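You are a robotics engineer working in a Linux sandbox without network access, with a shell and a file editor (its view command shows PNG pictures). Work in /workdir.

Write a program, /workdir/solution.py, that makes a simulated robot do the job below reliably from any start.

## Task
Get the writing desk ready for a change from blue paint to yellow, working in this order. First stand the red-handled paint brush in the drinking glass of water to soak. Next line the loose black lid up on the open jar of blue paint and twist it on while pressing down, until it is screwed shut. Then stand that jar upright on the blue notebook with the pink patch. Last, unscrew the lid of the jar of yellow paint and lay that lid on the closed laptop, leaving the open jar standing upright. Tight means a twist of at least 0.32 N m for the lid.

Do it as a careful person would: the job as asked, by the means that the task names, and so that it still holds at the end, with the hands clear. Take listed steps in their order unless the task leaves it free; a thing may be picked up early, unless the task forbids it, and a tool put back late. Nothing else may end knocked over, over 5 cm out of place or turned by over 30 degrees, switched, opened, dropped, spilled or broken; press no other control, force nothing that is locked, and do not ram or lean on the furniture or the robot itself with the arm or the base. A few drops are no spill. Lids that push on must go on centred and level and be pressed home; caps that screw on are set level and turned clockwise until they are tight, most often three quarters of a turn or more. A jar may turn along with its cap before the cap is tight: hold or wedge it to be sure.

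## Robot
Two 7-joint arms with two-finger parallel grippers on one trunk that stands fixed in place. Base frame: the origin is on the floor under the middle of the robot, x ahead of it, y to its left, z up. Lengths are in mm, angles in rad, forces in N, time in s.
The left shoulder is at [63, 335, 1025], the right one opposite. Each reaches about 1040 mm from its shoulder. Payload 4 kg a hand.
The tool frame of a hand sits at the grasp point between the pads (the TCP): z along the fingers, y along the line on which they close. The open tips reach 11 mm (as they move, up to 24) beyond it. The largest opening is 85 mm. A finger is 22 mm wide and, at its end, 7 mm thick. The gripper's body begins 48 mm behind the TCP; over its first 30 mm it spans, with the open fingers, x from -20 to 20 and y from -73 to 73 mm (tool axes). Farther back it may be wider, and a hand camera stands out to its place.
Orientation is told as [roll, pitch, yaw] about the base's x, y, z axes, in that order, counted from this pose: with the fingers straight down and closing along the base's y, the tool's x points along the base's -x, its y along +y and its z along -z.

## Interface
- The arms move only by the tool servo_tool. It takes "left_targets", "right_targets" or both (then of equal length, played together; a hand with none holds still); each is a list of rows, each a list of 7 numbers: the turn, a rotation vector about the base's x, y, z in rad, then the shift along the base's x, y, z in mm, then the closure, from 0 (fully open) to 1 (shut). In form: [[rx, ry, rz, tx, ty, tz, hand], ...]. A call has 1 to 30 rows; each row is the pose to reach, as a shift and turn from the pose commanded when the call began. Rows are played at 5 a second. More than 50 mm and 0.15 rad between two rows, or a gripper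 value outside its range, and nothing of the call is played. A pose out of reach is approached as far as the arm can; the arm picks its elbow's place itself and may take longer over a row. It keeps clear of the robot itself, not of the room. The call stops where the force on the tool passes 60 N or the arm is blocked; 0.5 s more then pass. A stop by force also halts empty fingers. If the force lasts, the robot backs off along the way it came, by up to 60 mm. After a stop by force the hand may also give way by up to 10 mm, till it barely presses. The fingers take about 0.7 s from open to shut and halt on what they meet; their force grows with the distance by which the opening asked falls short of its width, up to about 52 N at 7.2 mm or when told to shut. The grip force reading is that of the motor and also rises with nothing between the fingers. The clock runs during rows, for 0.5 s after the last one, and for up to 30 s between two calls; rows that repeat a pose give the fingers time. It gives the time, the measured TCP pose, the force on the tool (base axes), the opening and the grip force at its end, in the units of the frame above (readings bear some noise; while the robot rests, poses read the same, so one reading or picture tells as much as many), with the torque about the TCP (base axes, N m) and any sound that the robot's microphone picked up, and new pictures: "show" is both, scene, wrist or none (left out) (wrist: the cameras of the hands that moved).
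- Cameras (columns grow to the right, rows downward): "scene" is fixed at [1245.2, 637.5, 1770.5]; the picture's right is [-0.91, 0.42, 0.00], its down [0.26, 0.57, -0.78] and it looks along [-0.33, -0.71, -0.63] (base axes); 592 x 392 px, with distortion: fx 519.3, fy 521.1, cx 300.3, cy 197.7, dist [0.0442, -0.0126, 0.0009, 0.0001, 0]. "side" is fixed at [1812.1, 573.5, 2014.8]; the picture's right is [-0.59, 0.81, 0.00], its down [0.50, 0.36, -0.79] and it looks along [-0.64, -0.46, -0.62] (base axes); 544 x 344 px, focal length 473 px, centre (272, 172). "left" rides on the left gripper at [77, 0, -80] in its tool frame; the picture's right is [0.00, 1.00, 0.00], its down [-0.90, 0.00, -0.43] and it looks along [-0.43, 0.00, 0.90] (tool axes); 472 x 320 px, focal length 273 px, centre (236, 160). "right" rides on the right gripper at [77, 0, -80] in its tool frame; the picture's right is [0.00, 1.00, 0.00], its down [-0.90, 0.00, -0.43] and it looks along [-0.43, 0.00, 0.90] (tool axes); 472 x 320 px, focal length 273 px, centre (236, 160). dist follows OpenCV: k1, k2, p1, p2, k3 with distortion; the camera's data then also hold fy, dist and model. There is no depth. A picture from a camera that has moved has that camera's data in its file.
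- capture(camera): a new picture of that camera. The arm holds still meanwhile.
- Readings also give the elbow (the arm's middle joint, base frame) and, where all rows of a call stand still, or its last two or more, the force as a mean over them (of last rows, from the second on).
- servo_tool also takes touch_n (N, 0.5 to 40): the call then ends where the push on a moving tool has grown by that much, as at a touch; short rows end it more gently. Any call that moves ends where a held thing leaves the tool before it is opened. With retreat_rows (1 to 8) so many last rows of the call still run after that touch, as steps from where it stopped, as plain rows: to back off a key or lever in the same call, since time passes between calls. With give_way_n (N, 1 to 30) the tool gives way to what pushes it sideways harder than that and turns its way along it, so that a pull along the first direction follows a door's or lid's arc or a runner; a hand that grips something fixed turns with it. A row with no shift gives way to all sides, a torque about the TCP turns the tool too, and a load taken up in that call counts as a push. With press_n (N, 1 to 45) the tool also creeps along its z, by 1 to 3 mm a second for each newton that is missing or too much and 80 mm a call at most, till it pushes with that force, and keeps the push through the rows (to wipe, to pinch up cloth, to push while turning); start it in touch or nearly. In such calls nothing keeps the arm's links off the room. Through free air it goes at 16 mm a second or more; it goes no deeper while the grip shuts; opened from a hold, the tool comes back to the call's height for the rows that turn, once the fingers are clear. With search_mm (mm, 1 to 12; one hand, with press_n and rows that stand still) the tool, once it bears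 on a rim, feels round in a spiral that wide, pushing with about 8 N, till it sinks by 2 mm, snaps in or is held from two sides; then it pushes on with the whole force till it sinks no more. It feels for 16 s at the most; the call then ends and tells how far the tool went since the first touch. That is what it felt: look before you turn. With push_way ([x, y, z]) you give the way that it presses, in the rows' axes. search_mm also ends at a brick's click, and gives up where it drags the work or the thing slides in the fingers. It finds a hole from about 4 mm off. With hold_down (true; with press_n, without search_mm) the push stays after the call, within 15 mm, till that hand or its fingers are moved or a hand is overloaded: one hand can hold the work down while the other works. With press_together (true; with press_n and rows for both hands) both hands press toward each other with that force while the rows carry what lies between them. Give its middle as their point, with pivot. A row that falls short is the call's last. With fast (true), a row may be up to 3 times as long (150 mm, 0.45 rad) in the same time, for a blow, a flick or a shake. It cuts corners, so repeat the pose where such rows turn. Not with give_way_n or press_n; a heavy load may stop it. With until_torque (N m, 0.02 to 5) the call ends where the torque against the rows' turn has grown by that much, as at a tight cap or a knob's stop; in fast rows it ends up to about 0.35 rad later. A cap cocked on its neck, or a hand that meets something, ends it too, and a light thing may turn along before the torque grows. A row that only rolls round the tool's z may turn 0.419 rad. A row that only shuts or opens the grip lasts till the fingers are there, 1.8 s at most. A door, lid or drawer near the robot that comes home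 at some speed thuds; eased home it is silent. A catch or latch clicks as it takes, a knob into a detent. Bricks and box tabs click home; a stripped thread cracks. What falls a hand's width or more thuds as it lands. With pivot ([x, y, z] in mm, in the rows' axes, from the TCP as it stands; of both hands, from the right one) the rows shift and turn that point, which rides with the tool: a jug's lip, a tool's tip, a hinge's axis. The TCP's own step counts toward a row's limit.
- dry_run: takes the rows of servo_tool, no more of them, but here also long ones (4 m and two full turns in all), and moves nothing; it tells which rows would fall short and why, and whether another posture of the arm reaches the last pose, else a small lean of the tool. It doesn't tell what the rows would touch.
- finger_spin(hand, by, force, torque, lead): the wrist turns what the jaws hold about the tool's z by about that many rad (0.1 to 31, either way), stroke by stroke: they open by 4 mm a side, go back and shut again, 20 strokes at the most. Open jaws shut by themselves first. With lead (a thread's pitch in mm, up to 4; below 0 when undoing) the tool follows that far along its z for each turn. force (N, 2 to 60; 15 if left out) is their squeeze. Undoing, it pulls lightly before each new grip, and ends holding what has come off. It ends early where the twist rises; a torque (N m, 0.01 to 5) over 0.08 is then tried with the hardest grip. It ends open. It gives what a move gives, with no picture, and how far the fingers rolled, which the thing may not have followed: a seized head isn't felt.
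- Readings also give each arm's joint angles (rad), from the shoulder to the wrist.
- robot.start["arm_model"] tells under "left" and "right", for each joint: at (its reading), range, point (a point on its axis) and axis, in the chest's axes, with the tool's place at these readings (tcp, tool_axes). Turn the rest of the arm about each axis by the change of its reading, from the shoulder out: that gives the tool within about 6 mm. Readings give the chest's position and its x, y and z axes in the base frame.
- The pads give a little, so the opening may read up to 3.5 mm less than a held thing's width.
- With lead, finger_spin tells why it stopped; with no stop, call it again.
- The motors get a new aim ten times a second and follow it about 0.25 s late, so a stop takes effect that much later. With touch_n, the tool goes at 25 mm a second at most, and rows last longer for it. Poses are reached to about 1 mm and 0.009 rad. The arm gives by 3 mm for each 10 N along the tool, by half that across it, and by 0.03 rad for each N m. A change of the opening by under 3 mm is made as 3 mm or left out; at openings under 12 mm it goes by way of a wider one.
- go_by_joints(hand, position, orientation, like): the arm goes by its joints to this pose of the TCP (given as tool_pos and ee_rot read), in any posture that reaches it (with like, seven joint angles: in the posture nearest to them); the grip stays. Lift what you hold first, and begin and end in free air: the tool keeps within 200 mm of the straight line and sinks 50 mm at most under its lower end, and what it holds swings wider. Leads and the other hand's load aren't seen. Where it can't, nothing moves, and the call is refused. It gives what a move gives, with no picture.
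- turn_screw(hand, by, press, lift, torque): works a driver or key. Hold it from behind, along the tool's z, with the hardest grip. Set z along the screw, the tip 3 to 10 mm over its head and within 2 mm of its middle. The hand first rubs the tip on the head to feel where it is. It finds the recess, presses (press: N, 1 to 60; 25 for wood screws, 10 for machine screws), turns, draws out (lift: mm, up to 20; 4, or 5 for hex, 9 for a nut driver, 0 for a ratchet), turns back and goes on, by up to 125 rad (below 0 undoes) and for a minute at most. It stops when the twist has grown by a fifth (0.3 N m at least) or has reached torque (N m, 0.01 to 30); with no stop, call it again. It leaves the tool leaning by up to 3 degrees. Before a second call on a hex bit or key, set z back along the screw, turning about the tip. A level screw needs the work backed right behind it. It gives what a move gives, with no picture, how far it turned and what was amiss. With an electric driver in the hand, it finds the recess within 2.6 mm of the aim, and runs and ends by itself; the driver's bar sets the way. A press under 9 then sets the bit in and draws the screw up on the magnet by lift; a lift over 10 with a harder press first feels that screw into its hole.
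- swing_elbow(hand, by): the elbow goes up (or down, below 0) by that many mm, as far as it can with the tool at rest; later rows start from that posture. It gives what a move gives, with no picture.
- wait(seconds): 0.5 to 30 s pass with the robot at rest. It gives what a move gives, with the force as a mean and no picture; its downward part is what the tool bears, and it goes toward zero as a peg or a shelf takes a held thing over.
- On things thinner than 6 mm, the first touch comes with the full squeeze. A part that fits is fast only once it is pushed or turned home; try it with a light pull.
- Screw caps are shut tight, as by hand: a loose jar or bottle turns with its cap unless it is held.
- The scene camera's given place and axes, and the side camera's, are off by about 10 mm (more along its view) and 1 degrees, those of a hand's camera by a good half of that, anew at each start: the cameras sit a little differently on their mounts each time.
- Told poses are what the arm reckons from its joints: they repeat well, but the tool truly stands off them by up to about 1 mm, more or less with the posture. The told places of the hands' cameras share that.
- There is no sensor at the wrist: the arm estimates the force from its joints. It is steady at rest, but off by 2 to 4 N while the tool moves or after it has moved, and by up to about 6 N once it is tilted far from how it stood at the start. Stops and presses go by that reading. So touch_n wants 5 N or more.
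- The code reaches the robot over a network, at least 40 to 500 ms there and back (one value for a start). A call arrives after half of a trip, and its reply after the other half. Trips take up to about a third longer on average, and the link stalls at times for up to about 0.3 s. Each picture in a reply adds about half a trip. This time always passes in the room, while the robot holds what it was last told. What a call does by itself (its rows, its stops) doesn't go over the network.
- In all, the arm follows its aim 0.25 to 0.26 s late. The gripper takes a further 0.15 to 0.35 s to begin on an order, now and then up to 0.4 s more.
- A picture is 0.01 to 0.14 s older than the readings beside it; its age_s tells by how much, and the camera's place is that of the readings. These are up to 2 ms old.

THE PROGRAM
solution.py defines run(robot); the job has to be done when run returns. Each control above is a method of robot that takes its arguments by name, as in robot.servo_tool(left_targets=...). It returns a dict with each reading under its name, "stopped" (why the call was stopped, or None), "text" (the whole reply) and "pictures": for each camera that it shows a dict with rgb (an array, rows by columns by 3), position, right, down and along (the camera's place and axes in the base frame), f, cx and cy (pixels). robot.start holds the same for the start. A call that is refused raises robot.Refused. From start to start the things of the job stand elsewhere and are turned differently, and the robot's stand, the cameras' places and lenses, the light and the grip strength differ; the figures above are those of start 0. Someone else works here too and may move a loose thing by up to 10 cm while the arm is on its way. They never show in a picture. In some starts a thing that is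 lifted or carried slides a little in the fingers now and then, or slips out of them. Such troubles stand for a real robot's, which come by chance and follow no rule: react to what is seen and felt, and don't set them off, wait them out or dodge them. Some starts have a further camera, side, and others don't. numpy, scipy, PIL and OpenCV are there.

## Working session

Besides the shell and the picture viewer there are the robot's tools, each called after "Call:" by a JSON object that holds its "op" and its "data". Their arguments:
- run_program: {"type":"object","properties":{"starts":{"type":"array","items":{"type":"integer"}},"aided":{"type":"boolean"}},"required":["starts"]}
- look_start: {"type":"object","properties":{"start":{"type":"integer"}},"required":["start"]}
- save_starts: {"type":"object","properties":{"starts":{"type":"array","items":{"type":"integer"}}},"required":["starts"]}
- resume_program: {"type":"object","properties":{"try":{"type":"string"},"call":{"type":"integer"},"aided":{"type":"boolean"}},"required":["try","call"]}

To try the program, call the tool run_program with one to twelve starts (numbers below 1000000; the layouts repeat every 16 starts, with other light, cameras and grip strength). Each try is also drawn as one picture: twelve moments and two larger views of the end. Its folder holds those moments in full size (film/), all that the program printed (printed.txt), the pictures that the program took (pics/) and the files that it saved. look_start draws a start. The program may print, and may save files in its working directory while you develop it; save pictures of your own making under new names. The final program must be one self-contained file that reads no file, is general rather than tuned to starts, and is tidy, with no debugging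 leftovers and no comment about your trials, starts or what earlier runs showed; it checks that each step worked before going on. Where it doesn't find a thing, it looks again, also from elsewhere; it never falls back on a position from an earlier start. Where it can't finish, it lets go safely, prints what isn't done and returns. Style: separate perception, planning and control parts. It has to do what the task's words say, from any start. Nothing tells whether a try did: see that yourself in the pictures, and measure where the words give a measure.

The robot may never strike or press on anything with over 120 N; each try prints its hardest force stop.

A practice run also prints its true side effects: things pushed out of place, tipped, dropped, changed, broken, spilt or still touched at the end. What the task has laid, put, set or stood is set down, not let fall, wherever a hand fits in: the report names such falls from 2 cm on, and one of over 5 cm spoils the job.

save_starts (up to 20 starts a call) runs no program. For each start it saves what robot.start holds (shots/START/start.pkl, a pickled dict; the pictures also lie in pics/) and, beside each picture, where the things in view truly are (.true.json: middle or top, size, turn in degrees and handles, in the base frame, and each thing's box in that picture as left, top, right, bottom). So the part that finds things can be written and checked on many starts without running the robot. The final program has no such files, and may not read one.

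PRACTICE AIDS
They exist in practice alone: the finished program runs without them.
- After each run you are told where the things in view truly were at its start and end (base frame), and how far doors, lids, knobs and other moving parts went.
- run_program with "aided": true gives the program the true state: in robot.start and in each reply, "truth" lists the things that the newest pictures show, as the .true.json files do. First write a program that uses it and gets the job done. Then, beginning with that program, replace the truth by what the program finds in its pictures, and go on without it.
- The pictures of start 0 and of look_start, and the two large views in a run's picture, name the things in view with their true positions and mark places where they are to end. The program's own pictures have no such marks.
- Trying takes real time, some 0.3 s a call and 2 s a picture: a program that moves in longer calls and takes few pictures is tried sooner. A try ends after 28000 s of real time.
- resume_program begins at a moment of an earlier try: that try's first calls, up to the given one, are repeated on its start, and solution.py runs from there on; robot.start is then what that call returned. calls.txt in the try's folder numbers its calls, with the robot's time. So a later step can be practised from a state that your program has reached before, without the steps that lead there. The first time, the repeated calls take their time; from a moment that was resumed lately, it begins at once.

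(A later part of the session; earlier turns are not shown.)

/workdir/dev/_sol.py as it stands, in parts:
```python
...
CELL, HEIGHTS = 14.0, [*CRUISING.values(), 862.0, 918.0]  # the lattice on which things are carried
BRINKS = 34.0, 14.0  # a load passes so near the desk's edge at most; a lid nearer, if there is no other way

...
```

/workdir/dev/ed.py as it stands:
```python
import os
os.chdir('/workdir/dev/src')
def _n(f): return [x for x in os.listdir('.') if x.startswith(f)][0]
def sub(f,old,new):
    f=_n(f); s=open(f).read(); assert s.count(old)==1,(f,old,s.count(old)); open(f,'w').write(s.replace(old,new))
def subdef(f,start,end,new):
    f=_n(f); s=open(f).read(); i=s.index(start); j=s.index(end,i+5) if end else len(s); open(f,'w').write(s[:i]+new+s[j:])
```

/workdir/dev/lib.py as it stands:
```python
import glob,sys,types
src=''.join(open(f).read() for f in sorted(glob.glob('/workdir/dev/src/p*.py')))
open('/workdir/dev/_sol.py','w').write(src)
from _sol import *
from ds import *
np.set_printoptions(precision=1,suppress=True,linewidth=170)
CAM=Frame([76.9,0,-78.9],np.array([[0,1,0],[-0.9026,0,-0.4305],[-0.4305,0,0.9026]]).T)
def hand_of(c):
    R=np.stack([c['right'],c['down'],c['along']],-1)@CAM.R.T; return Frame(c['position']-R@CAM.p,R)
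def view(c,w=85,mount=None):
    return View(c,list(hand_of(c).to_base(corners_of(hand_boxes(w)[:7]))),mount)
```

```bash
cd /workdir/dev; cat src/p6_job.py; cat mock.py; cat x5.py; cat t41.py; cat build.sh
```

```text
# ======================================================================================
# The job
# ======================================================================================

class Job:
    ROUNDS = 16  # of looking and acting; five or six do when all goes well

    def __init__(self, robot):
        self.hands = Hands(robot)
        self.lid_tight = self.lid_laid = self.glass_shifted = False
        self.steps = [("stand the brush in the glass", self.brush_soaks, self.soak_brush),
                      ("screw the lid onto the blue jar", lambda: self.lid_tight, self.close_blue_jar),
                      ("stand the blue jar on the notebook", self.jar_on_notebook, self.shelve_blue_jar),
                      ("lay the yellow jar's lid on the laptop", self.yellow_jar_open, self.open_yellow_jar)]

    @property
    def world(self):
        return self.hands.world

    def brush_soaks(self):
        return self.world.brush is not None and self.world.brush.standing

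    def jar_on_notebook(self):
        return self.lid_tight and self.world.notebook.inset(self.world.blue_jar) > JAR_RADIUS

    def yellow_jar_open(self):
        """A lid that was felt to land on the laptop counts as there unless it shows elsewhere."""
        world = self.world
        return (self.lid_tight and "yellow_jar" not in world.capped
                and (self.lid_laid if world.lid is None else world.laptop.inset(world.lid) > 0))

    def wanted(self, world):
        """The things that have to show on the desk."""
        jar = "yellow_jar" if self.lid_tight else "blue_jar"
        loose = ["lid"] if jar not in world.capped and not self.lid_laid else []
        return ["notebook", "laptop", "brush", "glass", "blue_jar", "yellow_jar", *loose]

    def find_station(self, name, tilts):
        """Make room, as far as needed, for both hands to work on a jar."""
        def fetched():
            return plan_station(self.world, name, tilts) or (
                self.hands.carry(name, lambda feet: station_costs(self.world, name, tilts, feet))
                and plan_station(self.world, name, tilts))

        station = fetched()
        if not station and self.world.lid is not None and self.world.notebook.inset(self.world.lid) < 0:
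            station = self.hands.carry("lid", lambda feet: parking_costs(self.world, feet)) and fetched()
        if not station and not self.brush_soaks() and not self.glass_shifted:
            self.glass_shifted = self.hands.carry("glass", lambda feet: glass_costs(self.world, name, feet))
            station = self.glass_shifted and fetched()
        if not station:
            raise Trouble(f"there is no room to work on the {name.replace('_', ' ')}")
        return station

    def soak_brush(self):
        """The blue jar is made accessible first, since the standing brush may bar the way to it."""
        hands, brush = self.hands, self.world.brush
        grip = brush_grip(brush.foot, brush.heading)
        if brush_room(hands.obstacles(hands.right, "brush"), grip) < 0:
            hands.fetch_brush()
        elif not self.lid_tight and not plan_station(self.world, "blue_jar", [0.0]):
            self.find_station("blue_jar", [0.0])
        else:
            lean = plan_lean(self.world, brush.mapped(grip.to_own), hands.obstacles(hands.right, "brush", "glass"))
            hands.stand_brush(lean, hands.take_brush())

    def close_blue_jar(self):
        hands, station = self.hands, self.find_station("blue_jar", [0.0])
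        hands.hold_jar("blue_jar", station)
        jar = self.world.blue_jar
        if "blue_jar" in self.world.capped:
            hands.unscrew(jar, station)
        else:
            grips = free_grips(UPRIGHT_LID_HANDLE, self.world.lid, hands.obstacles(hands.right, "lid"))
            if not grips:
                raise Trouble("there is no room to take the lid")
            hands.take("lid", LID_HANDLE, grips[0])
        turned = hands.seat_lid(jar, station)
        hands.load, self.world.lid, self.world.capped = None, None, self.world.capped | {"blue_jar"}
        hands.screw_on(jar, station, turned)
        self.lid_tight = True
        hands.release(LID_OPENING)
        hands.free_jar()

    def shelve_blue_jar(self):
        if not self.hands.carry("blue_jar", lambda feet: slab_costs(self.world.notebook, feet)):
            raise Trouble("there is no way for the blue jar to the notebook")

    def open_yellow_jar(self):
        hands = self.hands
        if "yellow_jar" in self.world.capped:
            enough = tilt_for_laptop(self.world)
            tilts = sorted(np.arange(0, 37, 6) * DEG, key=lambda tilt: (tilt < enough, tilt))
            station = self.find_station("yellow_jar", tilts)
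            hands.hold_jar("yellow_jar", station)
            hands.unscrew(self.world.yellow_jar, station)
            self.world.capped -= {"yellow_jar"}
            hands.free_jar()

        def lay_lid():
            return hands.carry("lid", lambda feet: slab_costs(self.world.laptop, feet))

        if not (lay_lid() or hands.carry("lid", lambda feet: regrip_costs(self.world, feet)) and lay_lid()):
            raise Trouble("there is no way for the lid to the laptop")
        self.lid_laid = True

    def undone(self):
        return [(words, action) for words, done, action in self.steps if not done()]

    def give_up(self, trouble):
        print(f"Stopping: {trouble}.")
        try:
            self.hands.let_go()
        except Trouble as further:
            print(f"The hands are not clear: {further}.")
        print("Not done: " + "; ".join(words for words, _ in self.undone()) + ".")

    def look_round(self):
        """Survey the desk; once more if something is missing, since it may have been on the move."""
        try:
            self.hands.survey(self.wanted)
        except Trouble as trouble:
            print(f"While looking the desk over: {trouble}.")
            self.hands.let_go()
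            self.hands.survey(self.wanted)

    def work(self):
        """Look the desk over and do the first step that is not done, until none is left."""
        self.hands.get_ready()
        for _ in range(self.ROUNDS):
            self.look_round()
            if not self.undone():
                return
            words, action = self.undone()[0]
            try:
                action()
            except Trouble as trouble:
                print(f"While trying to {words}: {trouble}.")
                self.hands.let_go()
        raise Trouble("too many attempts have failed")


def run(robot):
    job = Job(robot)
    try:
        job.work()
        print("All steps are done.")
    except Trouble as trouble:
        job.give_up(trouble)
"""kinematic stand-in: python3 mock.py [-d] N...   (planning and job logic only; -d adds drops and moved things)"""
from lay import *
import _sol, time, dataclasses
S=_sol
def mock(seed,disturb):
    r=np.random.default_rng(seed+1000); W0=world_of(seed if seed<1000 else seed%16); W0.desk=W0.desk if seed<1000 else Desk(W0.desk.corner+r.normal(0,3,3)*(1,1,0),W0.desk.inward+r.normal(0,.5*DEG)); D=W0.desk; log=[]; st=dict(W=W0,turn=0.,pull=0,n=0,surveys=0,events=[])
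    ab=lambda p:'(%d,%d)'%tuple(D.coordinates(p))
    class Robot:
        Refused=ZeroDivisionError
        start={'pictures':{'left':0,'right':0}}
        F={'left':Frame([543.2,-13.6,1064.3],FINGERS_DOWN),'right':Frame([414.3,-475.9,1098.],FINGERS_DOWN)}; w={'left':85.,'right':85.}; held={'left':0,'right':0}
        def rep(s):
            o={'stopped':None}
            for k,f in s.F.items(): o.update({k+'_tool_pos':f.p,k+'_ee_rot':Rotation.from_matrix(f.R@FINGERS_DOWN).as_euler('xyz'),k+'_grip_width':s.w[k],k+'_ft_force':np.zeros(3),k+'_ft_torque':np.array([0,0,1.*(st['turn']<=-4.5)]),k+'_joint angles':np.ones(7)})
            return o
        def servo_tool(s,left_targets=None,right_targets=None,**o):
            k='left' if left_targets else 'right'; rows=np.array(left_targets or right_targets); f=s.F[k]; st['n']+=1
            d=np.diff(np.r_[np.zeros((1,7)),rows],axis=0); assert len(rows)<=30 and length(d[:,3:6]).max()<=50 and length(d[:,:3]).max()<.2,(length(d[:,3:6]).max(),length(d[:,:3]).max())
            s.F[k]=f=Frame(f.p+rows[-1,3:6]+r.normal(0,.3,3)*(abs(rows[-1,:6]).max()>0),Rotation.from_rotvec(rows[-1,:3]).as_matrix()@f.R)
            if length(f.p-WRIST_TO_TOOL*f.R[:,2]-SHOULDERS[k])>735: log.append('REACH')
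            s.w[k]=85*(1-rows[-1,6]) if rows[-1,6]<1 else s.held[k]
            H=job.hands
            if disturb and k=='right' and H.load and s.held[k] and len(rows)>3 and len(st['events'])<2 and r.random()<.12*len(rows)/10:
                s.held[k]=s.w[k]=0; drop(H); return {**s.rep(),'stopped':'stopped: lost'}
            return s.rep()
        def go_by_joints(s,hand,position,orientation,like):
            s.F[hand]=Frame(position,Rotation.from_euler('xyz',orientation).as_matrix()@FINGERS_DOWN); return s.rep()
    def clear(W,name,p,R):
        return all(apart(p,getattr(W,n))>R+BULK[n][0]+2 for n in BULK if n!=name and getattr(W,n) is not None) and open_desk(D,p,R*.8) and all(abs(s.inset(p))>R for s in(W.notebook,W.laptop))
    def drop(H):
        W=H.world; n=H.load.name; f=H.right.frame
        for i in range(300):
            if n=='brush':
                m=f.to_base(H.load.points).mean(0)+r.normal(0,15+i,3); m=at_height(m,W.surface(m)); b=brush_at(m,H.right.pose.heading+r.normal(0,.5))
                if open_desk(D,m,30) and D.coordinates(b.at([0,240]))[1].max()<400 and all(apart(brush_points(b),getattr(W,k)).min()>BULK[k][0]+4 for k in BULK if getattr(W,k) is not None) and not (open_desk(D,b.at([240]))==0).any(): break
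            else:
                m=f.to_base(H.load.foot)+r.normal(0,(10 if n=='lid' else 2)+i/5,3); b=m=at_height(m,W.surface(m))
                if clear(W,n,m,BULK[n][0]): break
        st['fix']=(n,b); st['events'].append(1); log.append(f'DROP {n}{ab(m)}'+(f'h{b.heading/DEG:.0f}' if n=='brush' else ''))
    R=Robot(); R.start.update(R.rep()); job=Job(R)
    def things(views,before):
        W=st['W'] if st['surveys']==0 else before; st['surveys']+=1
        W=dataclasses.replace(W)
        if 'fix' in st: setattr(W,*st.pop('fix'))
        elif W.brush.standing and 'lean' not in st:
            st['lean']=h=W.brush.heading+r.normal(0,.2); tip=W.glass+9*UP-20*level(h); W.brush=Brush(tip,tip+240*unit(W.glass+125*UP+35*level(h)-tip)); log.append(f'lean{h/DEG:.0f}')
        if seed>=1000 and st['surveys']==1:
            for n in BULK: setattr(W,n,getattr(W,n)+r.normal(0,1.5,3)*(1,1,0))
            W.laptop.top=W.laptop.top+r.normal(0,2,3)*(1,1,0)
        if disturb and st['surveys']<4 and 'moved' not in st and r.random()<.3:
            n=r.choice([k for k in BULK if getattr(W,k) is not None and not(k=='glass' and W.brush.standing)])
            for i in range(100):
                p=getattr(W,n)+r.uniform(50,100)*level(r.uniform(0,7))
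                if clear(W,n,p,BULK[n][0]+10) and W.surface(p)==p[2] and apart(brush_points(W.brush),p).min()>50: setattr(W,n,p); st['moved']=1; log.append(f'MOVED {n}{ab(p)}'); break
        for n in BULK:
            if getattr(W,n) is not None: setattr(W,n,getattr(W,n)+r.normal(0,.5,3)*(1,1,0))
        return W
    class V:
        def __init__(s,*a): s.picture=s.blockers=None
    S.View=V; Rig.view=lambda *a:V(); Arm.look=lambda s:V(); S.calibrate=lambda *a:1; S.find_desk=lambda v:D; S.find_things=things
    S.find_again=lambda v,W,n:getattr(W,n)+r.normal(0,.5,3)*(1,1,0); S.find_brush_again=lambda v,b:b; S.find_held_brush=lambda v0,v,h,b:b; S.glass_change=lambda *a:0
    def grasp(s,width,tol=0): R.held[s.side]=width; s.open_to(0.)
    def down(s,h): s.play([[0,0,0,0,0,z,s.closure] for z in np.linspace(0,h-s.pose.p[2],3)]); return 0
    def twist(s,axis,angle,**o):
        if angle<0 and st['turn']+angle<-4.5: st['turn']=-4.5; return True
        st['turn']+=angle; tw(s,axis,angle); return False
    def creep(s,rise,**o):
        if not o: return False
        if st.get('pulled')!=st['surveys']: st['pulled']=st['surveys']; return True
        s.play([[0,0,0,0,0,rise,1]]); st['turn']=0; return False
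    Arm.grasp=grasp; Arm.touch_down=down; Arm.twist=twist; Arm.creep=creep
    def release(H,o):
        if H.load and H.load.name=='brush' and H.right.holding and H.right.pose.p[2]<860:
            P=H.right.frame.to_base(H.load.points); m=at_height(P.mean(0),H.world.surface(P.mean(0))); H.world.brush=brush_at(m,heading_of(P[-1]-P[0])); log.append(f'laid{ab(m)}h{H.world.brush.heading/DEG:.0f}')
        REL(H,o)
    Hands.release=release
    def pc(W,n,*a):
        c=PC(W,n,*a)
        if c: log.append(f'[{n[:4]} {c.handle.grip.__name__[:-5]} t{c.grip.tilt/DEG:.0f} z{c.route[0].p[2]-c.grip.p[2]:.0f}>{ab(c.route[-1].p)}]')
        return c
    def pt(side,start,goal,*a):
        t=time.process_time()
        try: w=PT(side,start,goal,*a)
        except Trouble: log.append(f'NOWAY {side} {start.knot.round(1)} {goal.knot.round(1)}'); raise
        t=time.process_time()-t; L=length(np.diff(np.r_[[start.p],w.p],axis=0)).sum()-length(goal.p-start.p)
        if t>4 or L>300: log.append(f'(way {side[0]}{"L" if len(a)>2 else ""} {t:.0f}s +{L:.0f})')
        return w
    S.plan_carry=pc; S.plan_travel=pt; S.print=lambda s:log.append('<'+s.split(': ')[-1][:44]+'>') if log.count('<'+s.split(': ')[-1][:44]+'>')<2 else 0
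    t=time.time()
    try: job.work(); log.append('DONE')
    except Trouble as e: job.give_up(e); log.append('FAILED')
    print(seed,'L%d'%(seed%16),'g'+ab(W0.glass),'b'+ab(W0.blue_jar),*log,f'{time.time()-t:.0f}s',flush=True)
REL=Hands.release; PC,PT,tw=S.plan_carry,S.plan_travel,Arm.twist
if __name__=='__main__':
    for s in sys.argv[1:]:
        if s!='-d': mock(int(s),'-d' in sys.argv)


def run(robot):
    job = Job(robot)
    hands = job.hands
    park = hands.left.pose
    inward = float(park.heading) - 158 * DEG
    desk = Desk(np.zeros(3), inward)
    hands.world.desk = Desk(at_height(park.p - desk.point(590, -170, 0), MAT_Z), inward)
    hands.world.blue_jar, hands.world.yellow_jar = np.array([578.0, -495, 772]), np.array([821.0, -198, 761])
    hands.world.capped = frozenset(["blue_jar", "yellow_jar"])
    job.lid_tight = True
    hands.get_ready = lambda: None
    free = hands.free_jar
    def watched():
        hands.right.look(); hands.rig.call("capture", camera="scene"); free(); hands.right.look()
    hands.free_jar = watched
    job.work()
from cases import *
import time
W=world_from(pickle.load(open('/workdir/runs/053_start5161/survey01.pkl','rb'))['after']); D=W.desk
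ab=lambda p:'(%d,%d)'%tuple(D.coordinates(p))
W.capped-={'yellow_jar'}; W.yellow_jar=np.array([823.3,-198,761]); g=Pose([822.4,-198.6,870.9],34.9*DEG,11.7*DEG); W.lid=lid_on(W.yellow_jar)+27*UP
O=Obstacles(W,['lid'],(Pose([754.3,-129.7,802.3],135*DEG,-85*DEG),78)); t=time.time()
c=plan_carry(W,'lid',lambda f:regrip_costs(W,f),O,g); print(c and [ab(p.p)+'z%d h%d'%(p.p[2],p.heading/DEG) for p in c.route],time.time()-t)
W=world_from(pickle.load(open('/workdir/runs/053_start5161/survey03.pkl','rb'))['after']); O=Obstacles(W,['lid'])
for t in range(0,61,4):
    r=O.approach_room('right',lid_grip(W.lid,HEADINGS,t*DEG),LID_OPENING); print(t,r.max().round(1),(HEADINGS[r.argmax()]/DEG).round(),end='; ')
#!/bin/bash
# build.sh [extra files...] -> solution.py ; with no args: final build
cd /workdir/dev; cat src/p*.py "$@" > /workdir/solution.py; python3 -m py_compile /workdir/solution.py && wc -l /workdir/solution.py
```

```bash
cd /workdir/dev
python3 t41.py; cat lay.py | head -40
```

```text
['(505,89)z887 h34', '(505,75)z887 h34', '(491,61)z887 h34', '(477,47)z887 h34', '(463,33)z887 h34', '(463,19)z887 h34', '(464,19)z887 h19', '(464,18)z887 h4', '(464,18)z887 h-10', '(464,18)z887 h-25', '(450,18)z887 h-25', '(436,18)z887 h-25', '(422,18)z887 h-25', '(408,18)z887 h-25', '(394,18)z887 h-25', '(380,18)z887 h-25', '(380,18)z798 h-25', '(366,18)z798 h-25', '(352,18)z798 h-25', '(338,18)z798 h-25', '(324,32)z798 h-25', '(310,46)z798 h-25', '(296,60)z798 h-25', '(282,74)z798 h-25'] 1.749455451965332
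0 -inf -130.0; 4 -inf -130.0; 8 -inf -130.0; 12 -inf -130.0; 16 -inf -130.0; 20 -inf -130.0; 24 -0.8 5.0; 28 -4.4 5.0; 32 -7.8 5.0; 36 -8.6 0.0; 40 -11.8 0.0; 44 -14.8 0.0; 48 -19.5 0.0; 52 -24.9 -45.0; 56 -25.5 -15.0; 60 -25.0 -15.0; from lib import *
def world_of(s):
    T=truth(s%16); f=lambda n,g=lambda t:True:[t for t in T if t['name']==n and g(t)]
    C=lambda t,z=761.:at_height(t.get('centre',t.get('top')),z)
    nb=f('notebook')[0]; desk=Desk(np.zeros(3),-45*DEG); desk.corner=at_height(C(nb)-120*desk.along-135*level(desk.inward),760)
    lap=f('laptop')[0]; W=World(desk,Slab(C(nb,772),(nb['yaw']-90)*DEG,NOTEBOOK_SIZE),Slab(C(lap,778),lap['yaw']*DEG,LAPTOP_SIZE))
    W.glass=C((f('drinking glass')+f('water glass')+[dict(centre=[825,-371,0])])[0]); W.lid=desk.point(280,81); W.yellow_jar=desk.point(510,90)
    W.blue_jar=C([t for t in f('paint jar') if apart(C(t),W.yellow_jar)>10][0]); W.brush=Brush(desk.point(75,-42,776.2),desk.point(75,198,776.2)); W.capped=frozenset(['yellow_jar'])
    r=np.random.default_rng(s)
    while s>=16:
        W.glass=desk.point(r.uniform(315,505),r.uniform(120,285)); W.blue_jar=desk.point(r.uniform(330,510),r.uniform(50,305))
        if min(apart(W.glass,W.blue_jar),apart(W.glass,W.yellow_jar),apart(W.glass,W.lid))>98 and min(apart(W.blue_jar,W.yellow_jar),apart(W.blue_jar,W.lid))>74 and W.laptop.inset(W.glass)<-60 and W.laptop.inset(W.blue_jar)<-48: break
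    return W
def plan_all(W,tag=''):
    import time
    t=time.time(); ab=lambda p:'(%d,%d)'%tuple(int(round(float(x))) for x in W.desk.coordinates(p))
    sc=lambda c,n:f'[{n} {c.handle.grip.__name__[:-5]} h{c.grip.heading/DEG:.0f} t{c.grip.tilt/DEG:.0f} z{c.route[0].p[2]-c.grip.p[2]:.0f}>{ab(c.foot)}]'
    ss=lambda st:f'(H{st.hold.heading/DEG-135:.0f} t{st.tilt/DEG:.0f} {st.sweep[0]/DEG:.0f}..{st.sweep[1]/DEG:.0f})'
    park=(parking_pose(W.desk),78); O=lambda *n:Obstacles(W,n,park)
    o=f'{tag} g{ab(W.glass)} b{ab(W.blue_jar)}'
    def carry(name,cost,tag,g=None):
        nonlocal o
        c=plan_carry(W,name,cost,O(name),g)
        if c: o+=sc(c,tag); c.foot=c.grip.to_own(getattr(W,name)); c.foot=c.route[-1].to_base(c.foot); c.foot[2]=W.surface(c.foot); setattr(W,name,c.foot)
        return c
    def station(name,tilts):
        fetch=lambda:plan_station(W,name,tilts) or(carry(name,lambda f:station_costs(W,name,tilts,f),'fetch') and plan_station(W,name,tilts))
        st=fetch()
        if not st and W.lid is not None and carry('lid',lambda f:slab_costs(W.notebook,f),'clear'): st=fetch()
        if not st and not W.brush.standing and carry('glass',lambda f:glass_costs(W,name,f),'GLASS'): st=fetch()
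        return st
    try:
        st=station('blue_jar',[0.]); o+=ss(st)
        h=plan_lean(W,W.brush.mapped(brush_grip(W.brush.foot,W.brush.heading).to_own),O('brush','glass')); tip=W.glass+9*UP-20*level(h); W.brush=Brush(tip,tip+240*unit(W.glass+125*UP+35*level(h)-tip))
        o+=f' lean{h/DEG:.0f}'
        st=station('blue_jar',[0.]); o+=ss(st); W.lid=None; W.capped|={'blue_jar'}
        carry('blue_jar',lambda f:slab_costs(W.notebook,f),'shelve').foot
        need=tilt_for_laptop(W); tilts=sorted(np.arange(0,37,6)*DEG,key=lambda t:(t<need,t)); st=station('yellow_jar',tilts); o+=f' need{need/DEG:.0f}'+ss(st)
        W.lid=lid_on(W.yellow_jar)+20*UP; g=lid_grip(W.lid,st.sweep[1],st.tilt)
        c=carry('lid',lambda f:slab_costs(W.laptop,f),'lay',g)
```

```bash
cd /workdir/dev; python3 - <<E
from ed import *
sub('p3','BRINKS = 34.0, 14.0  #','BRINKS = 34.0, 24.0, 14.0  #')
E
python3 t41.py | head -1; grep -n BRINKS src/*; export OMP_NUM_THREADS=1; (python3 mock.py 1001 1017 1033 1049 1065 1081 1097 1113 > /tmp/m1.txt 2>&1 &) ; timeout 550 python3 mock.py 1008 1024 1012 1028 1019 1035 1015 1031 > /tmp/m2.txt 2>&1; cat /tmp/m1.txt /tmp/m2.txt
```

```text
['(505,89)z887 h34', '(491,75)z887 h34', '(477,61)z887 h34', '(463,47)z887 h34', '(449,33)z887 h34', '(450,33)z887 h19', '(450,32)z887 h4', '(450,32)z887 h-10', '(450,32)z887 h-25', '(436,32)z887 h-25', '(422,32)z887 h-25', '(408,32)z887 h-25', '(394,32)z887 h-25', '(380,32)z887 h-25', '(366,32)z887 h-25', '(352,32)z887 h-25', '(338,32)z887 h-25', '(338,32)z798 h-25', '(324,32)z798 h-25', '(310,46)z798 h-25', '(296,60)z798 h-25', '(282,74)z798 h-25'] 1.4772276878356934
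src/p3_planning.py:20:BRINKS = 34.0, 24.0, 14.0  # a load passes so near the desk's edge at most; a lid nearer, if there is no other way
src/p3_planning.py:289:    for brink in BRINKS if name == "lid" else BRINKS[:1]:
1001 L9 g(389,114) b(398,277) [lid lid t0 z35>(155,117)] [blue jar t20 z12>(259,78)] lean-47 [blue jar t0 z35>(133,135)] [lid lid t12 z16>(290,78)] [lid lid t48 z101>(716,91)] DONE 17s
1017 L9 g(386,110) b(396,273) [lid lid t8 z35>(153,112)] [blue jar t20 z12>(268,78)] lean-43 [blue jar t0 z35>(142,119)] [lid lid t12 z72>(283,79)] [lid lid t48 z157>(711,75)] DONE 21s
1033 L9 g(385,132) b(389,295) [lid lid t8 z35>(150,130)] [blue jar t44 z12>(267,82)] lean-57 [blue jar t0 z35>(126,136)] [yell jar t12 z12>(498,58)] [lid lid t12 z16>(288,73)] [lid lid t48 z101>(715,111)] DONE 27s
1049 L9 g(394,127) b(400,290) [lid lid t8 z35>(161,127)] [blue jar t20 z12>(275,79)] lean-51 [blue jar t0 z35>(134,135)] [lid lid t18 z16>(292,83)] [lid lid t48 z101>(720,107)] DONE 20s
1065 L9 g(385,125) b(390,288) [lid lid t8 z35>(154,109)] [blue jar t24 z12>(263,77)] lean-38 [blue jar t0 z35>(136,132)] [lid lid t12 z17>(286,77)] [lid lid t48 z101>(714,104)] DONE 21s
1081 L9 g(382,121) b(388,285) [lid lid t8 z35>(151,121)] [blue jar t24 z12>(264,75)] lean-32 [blue jar t0 z35>(126,134)] [lid lid t12 z17>(279,72)] [lid lid t48 z101>(709,97)] DONE 20s
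1097 L9 g(385,116) b(393,280) [lid lid t0 z35>(153,118)] [blue jar t20 z12>(265,84)] lean-52 [blue jar t0 z35>(138,125)] [lid lid t18 z16>(282,81)] [lid lid t48 z101>(710,78)] DONE 18s
1008 L0 g(388,151) b(348,295) [blue jar t12 z41>(350,58)] lean-43 [blue jar t8 z35>(139,126)] [lid lid t6 z16>(314,73)] [lid lid t48 z101>(617,306)] DONE 27s
1024 L0 g(381,151) b(342,295) [blue jar t12 z41>(343,58)] lean-58 [blue jar t8 z35>(130,127)] [lid lid t36 z16>(624,83)] [lid lid t36 z41>(569,278)] DONE 25s
1012 L4 g(333,208) b(407,305) [lid lid t0 z35>(158,123)] [glas glass t72 z12>(305,180)] [blue jar t28 z12>(378,67)] lean-29 [blue jar t0 z35>(139,136)] [lid lid t12 z16>(442,75)] [lid lid t44 z41>(675,142)] DONE 23s
1028 L4 g(331,204) b(407,300) [lid lid t0 z35>(153,122)] [glas glass t72 z12>(303,174)] [blue jar t28 z12>(365,63)] lean-40 [blue jar t0 z35>(129,132)] [lid lid t12 z16>(438,73)] [lid lid t40 z41>(658,126)] DONE 22s
1019 L11 g(383,140) b(356,276) [blue jar t12 z41>(343,67)] lean-69 [blue neck t8 z12>(412,68)] [blue jar t12 z35>(134,137)] [lid lid t30 z16>(669,98)] DONE 19s
1035 L11 g(387,136) b(359,272) [blue jar t12 z41>(360,60)] lean-48 [blue jar t20 z35>(138,132)] [lid lid t30 z16>(676,86)] DONE 18s
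1015 L7 g(319,183) b(361,50) lean-39 [blue jar t0 z35>(138,133)] [lid lid t24 z16>(505,253)] DONE 9s
1031 L7 g(317,186) b(360,53) lean-19 (way rL 0s +333) [blue jar t0 z35>(138,136)] [lid lid t24 z16>(493,259)] DONE 9s
```

```bash
cd /workdir/dev; export OMP_NUM_THREADS=1; (nohup python3 mock.py $(seq 1104 1167) > /tmp/m3.txt 2>&1 &); sleep 20; ./build.sh trace.py x5.py
```

```text
1906 /workdir/solution.py
```

Call:
{"op": "resume_program", "data": {"try": "052_start5161", "call": 212, "aided": true}}

```text
start 5161: the program ran to its end; ended at 634 s after 147 calls; force stops 0; side effects: none; picture: runs/054_start5161/film.png
truly, at the start (base frame, mm): paint brush middle [504.0, -497.0, 776.0], turned -135.0 degrees; water glass top [755.0, -308.0, 770.0], turned 31.0 degrees; paint jar middle [875.0, -419.0, 795.0], turned 171.0 degrees; notebook middle [576.0, -506.0, 766.0], turned 138.0 degrees; paint jar middle [821.0, -198.0, 795.0], turned 135.0 degrees; laptop middle [1052.0, -98.0, 766.0], turned -53.0 degrees; desk lamp arm middle [657.0, -702.0, 1034.0], turned to -0.3 degrees (shut -10.0, open 80.0); desk lamp head middle [719.0, -646.0, 1223.0], turned to 0.0 degrees (shut -50.0, open 10.0); desk lamp switch middle [633.0, -634.0, 795.0], turned to -0.0 degrees (shut 0.0, open 50.0); potted snake plant middle [410.0, -812.0, 895.0], turned 135.0 degrees; lid middle [651.0, -354.0, 769.0], turned 135.0 degrees; stone middle [340.0, -778.0, 807.0], turned 171.0 degrees; charm drawing middle [602.0, -843.0, 1145.0], turned 171.0 degrees; charm drawing middle [603.0, -843.0, 1009.0], turned 171.0 degrees; desk lamp middle [653.0, -660.0, 789.0], turned 135.0 degrees; window planter middle [141.0, -726.0, 915.0], turned 171.0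 degrees
truly, at the end (base frame, mm): paint brush middle [776.0, -329.0, 878.0], turned -125.0 degrees; water glass top [754.0, -308.0, 770.0], turned 31.0 degrees; paint jar middle [578.0, -495.0, 806.0], turned -172.0 degrees; notebook middle [576.0, -506.0, 766.0], turned 138.0 degrees; paint jar middle [822.0, -198.0, 795.0], turned 135.0 degrees; laptop middle [1052.0, -98.0, 766.0], turned -53.0 degrees; pin box middle [1039.0, -431.0, 1168.0], turned -135.0 degrees; sticker pack middle [1117.0, -354.0, 1178.0], turned -135.0 degrees; drinking glass middle [755.0, -308.0, 824.0], turned 31.0 degrees; woven desk mat middle [969.0, -241.0, 761.0], its own corners [[1349.0, -122.0, 761.0], [1094.0, 138.0, 761.0], [593.0, -351.0, 761.0], [848.0, -610.0, 761.0]], 100% lying open; lid middle [979.0, -59.0, 785.0], turned 45.0 degrees; bead box middle [1110.0, -361.0, 1294.0], turned -135.0 degrees; postcard pack middle [1029.0, -442.0, 1297.0], turned -135.0 degrees; laptop lid middle [1051.0, -99.0, 775.0], turned to -0.0 degrees (shut 0.0, open 105.0); greeting note middle [1124.0, -431.0, 960.0], turned -135.0 degrees; binder clip jaw middle [910.0, -555.0, 1139.0], turned to -0.0 degrees (shut 0.0, open 30.0)
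truly, parts that move: desk lamp arm turns from -10 (shut) to 80 (open) degrees: -0.3 at the start, -0.3 to -0.3 on the way, -0.3 at the end; desk lamp head turns from -50 (shut) to 10 (open) degrees: 0 at the start, 0 to 0.1 on the way, 0.1 at the end; desk lamp switch turns from 0 (shut) to 50 (open) degrees: -0 at the start, -0 to -0 on the way, -0 at the end; binder clip jaw turns from 0 (shut) to 30 (open) degrees: -0 at the start, -0 to -0 on the way, -0 at the end; binder clip jaw turns from 0 (shut) to 30 (open) degrees: -0 at the start, -0 to -0 on the way, -0 at the end; binder clip jaw turns from 0 (shut) to 30 (open) degrees: -0 at the start, -0 to -0 on the way, -0 at the end; binder clip jaw turns from 0 (shut) to 30 (open) degrees: -0 at the start, -0 to -0 on the way, -0 at the end; laptop lid turns from 0 (shut) to 105 (open) degrees: -0 at the start, -0 to -0 on the way, -0 at the end
```

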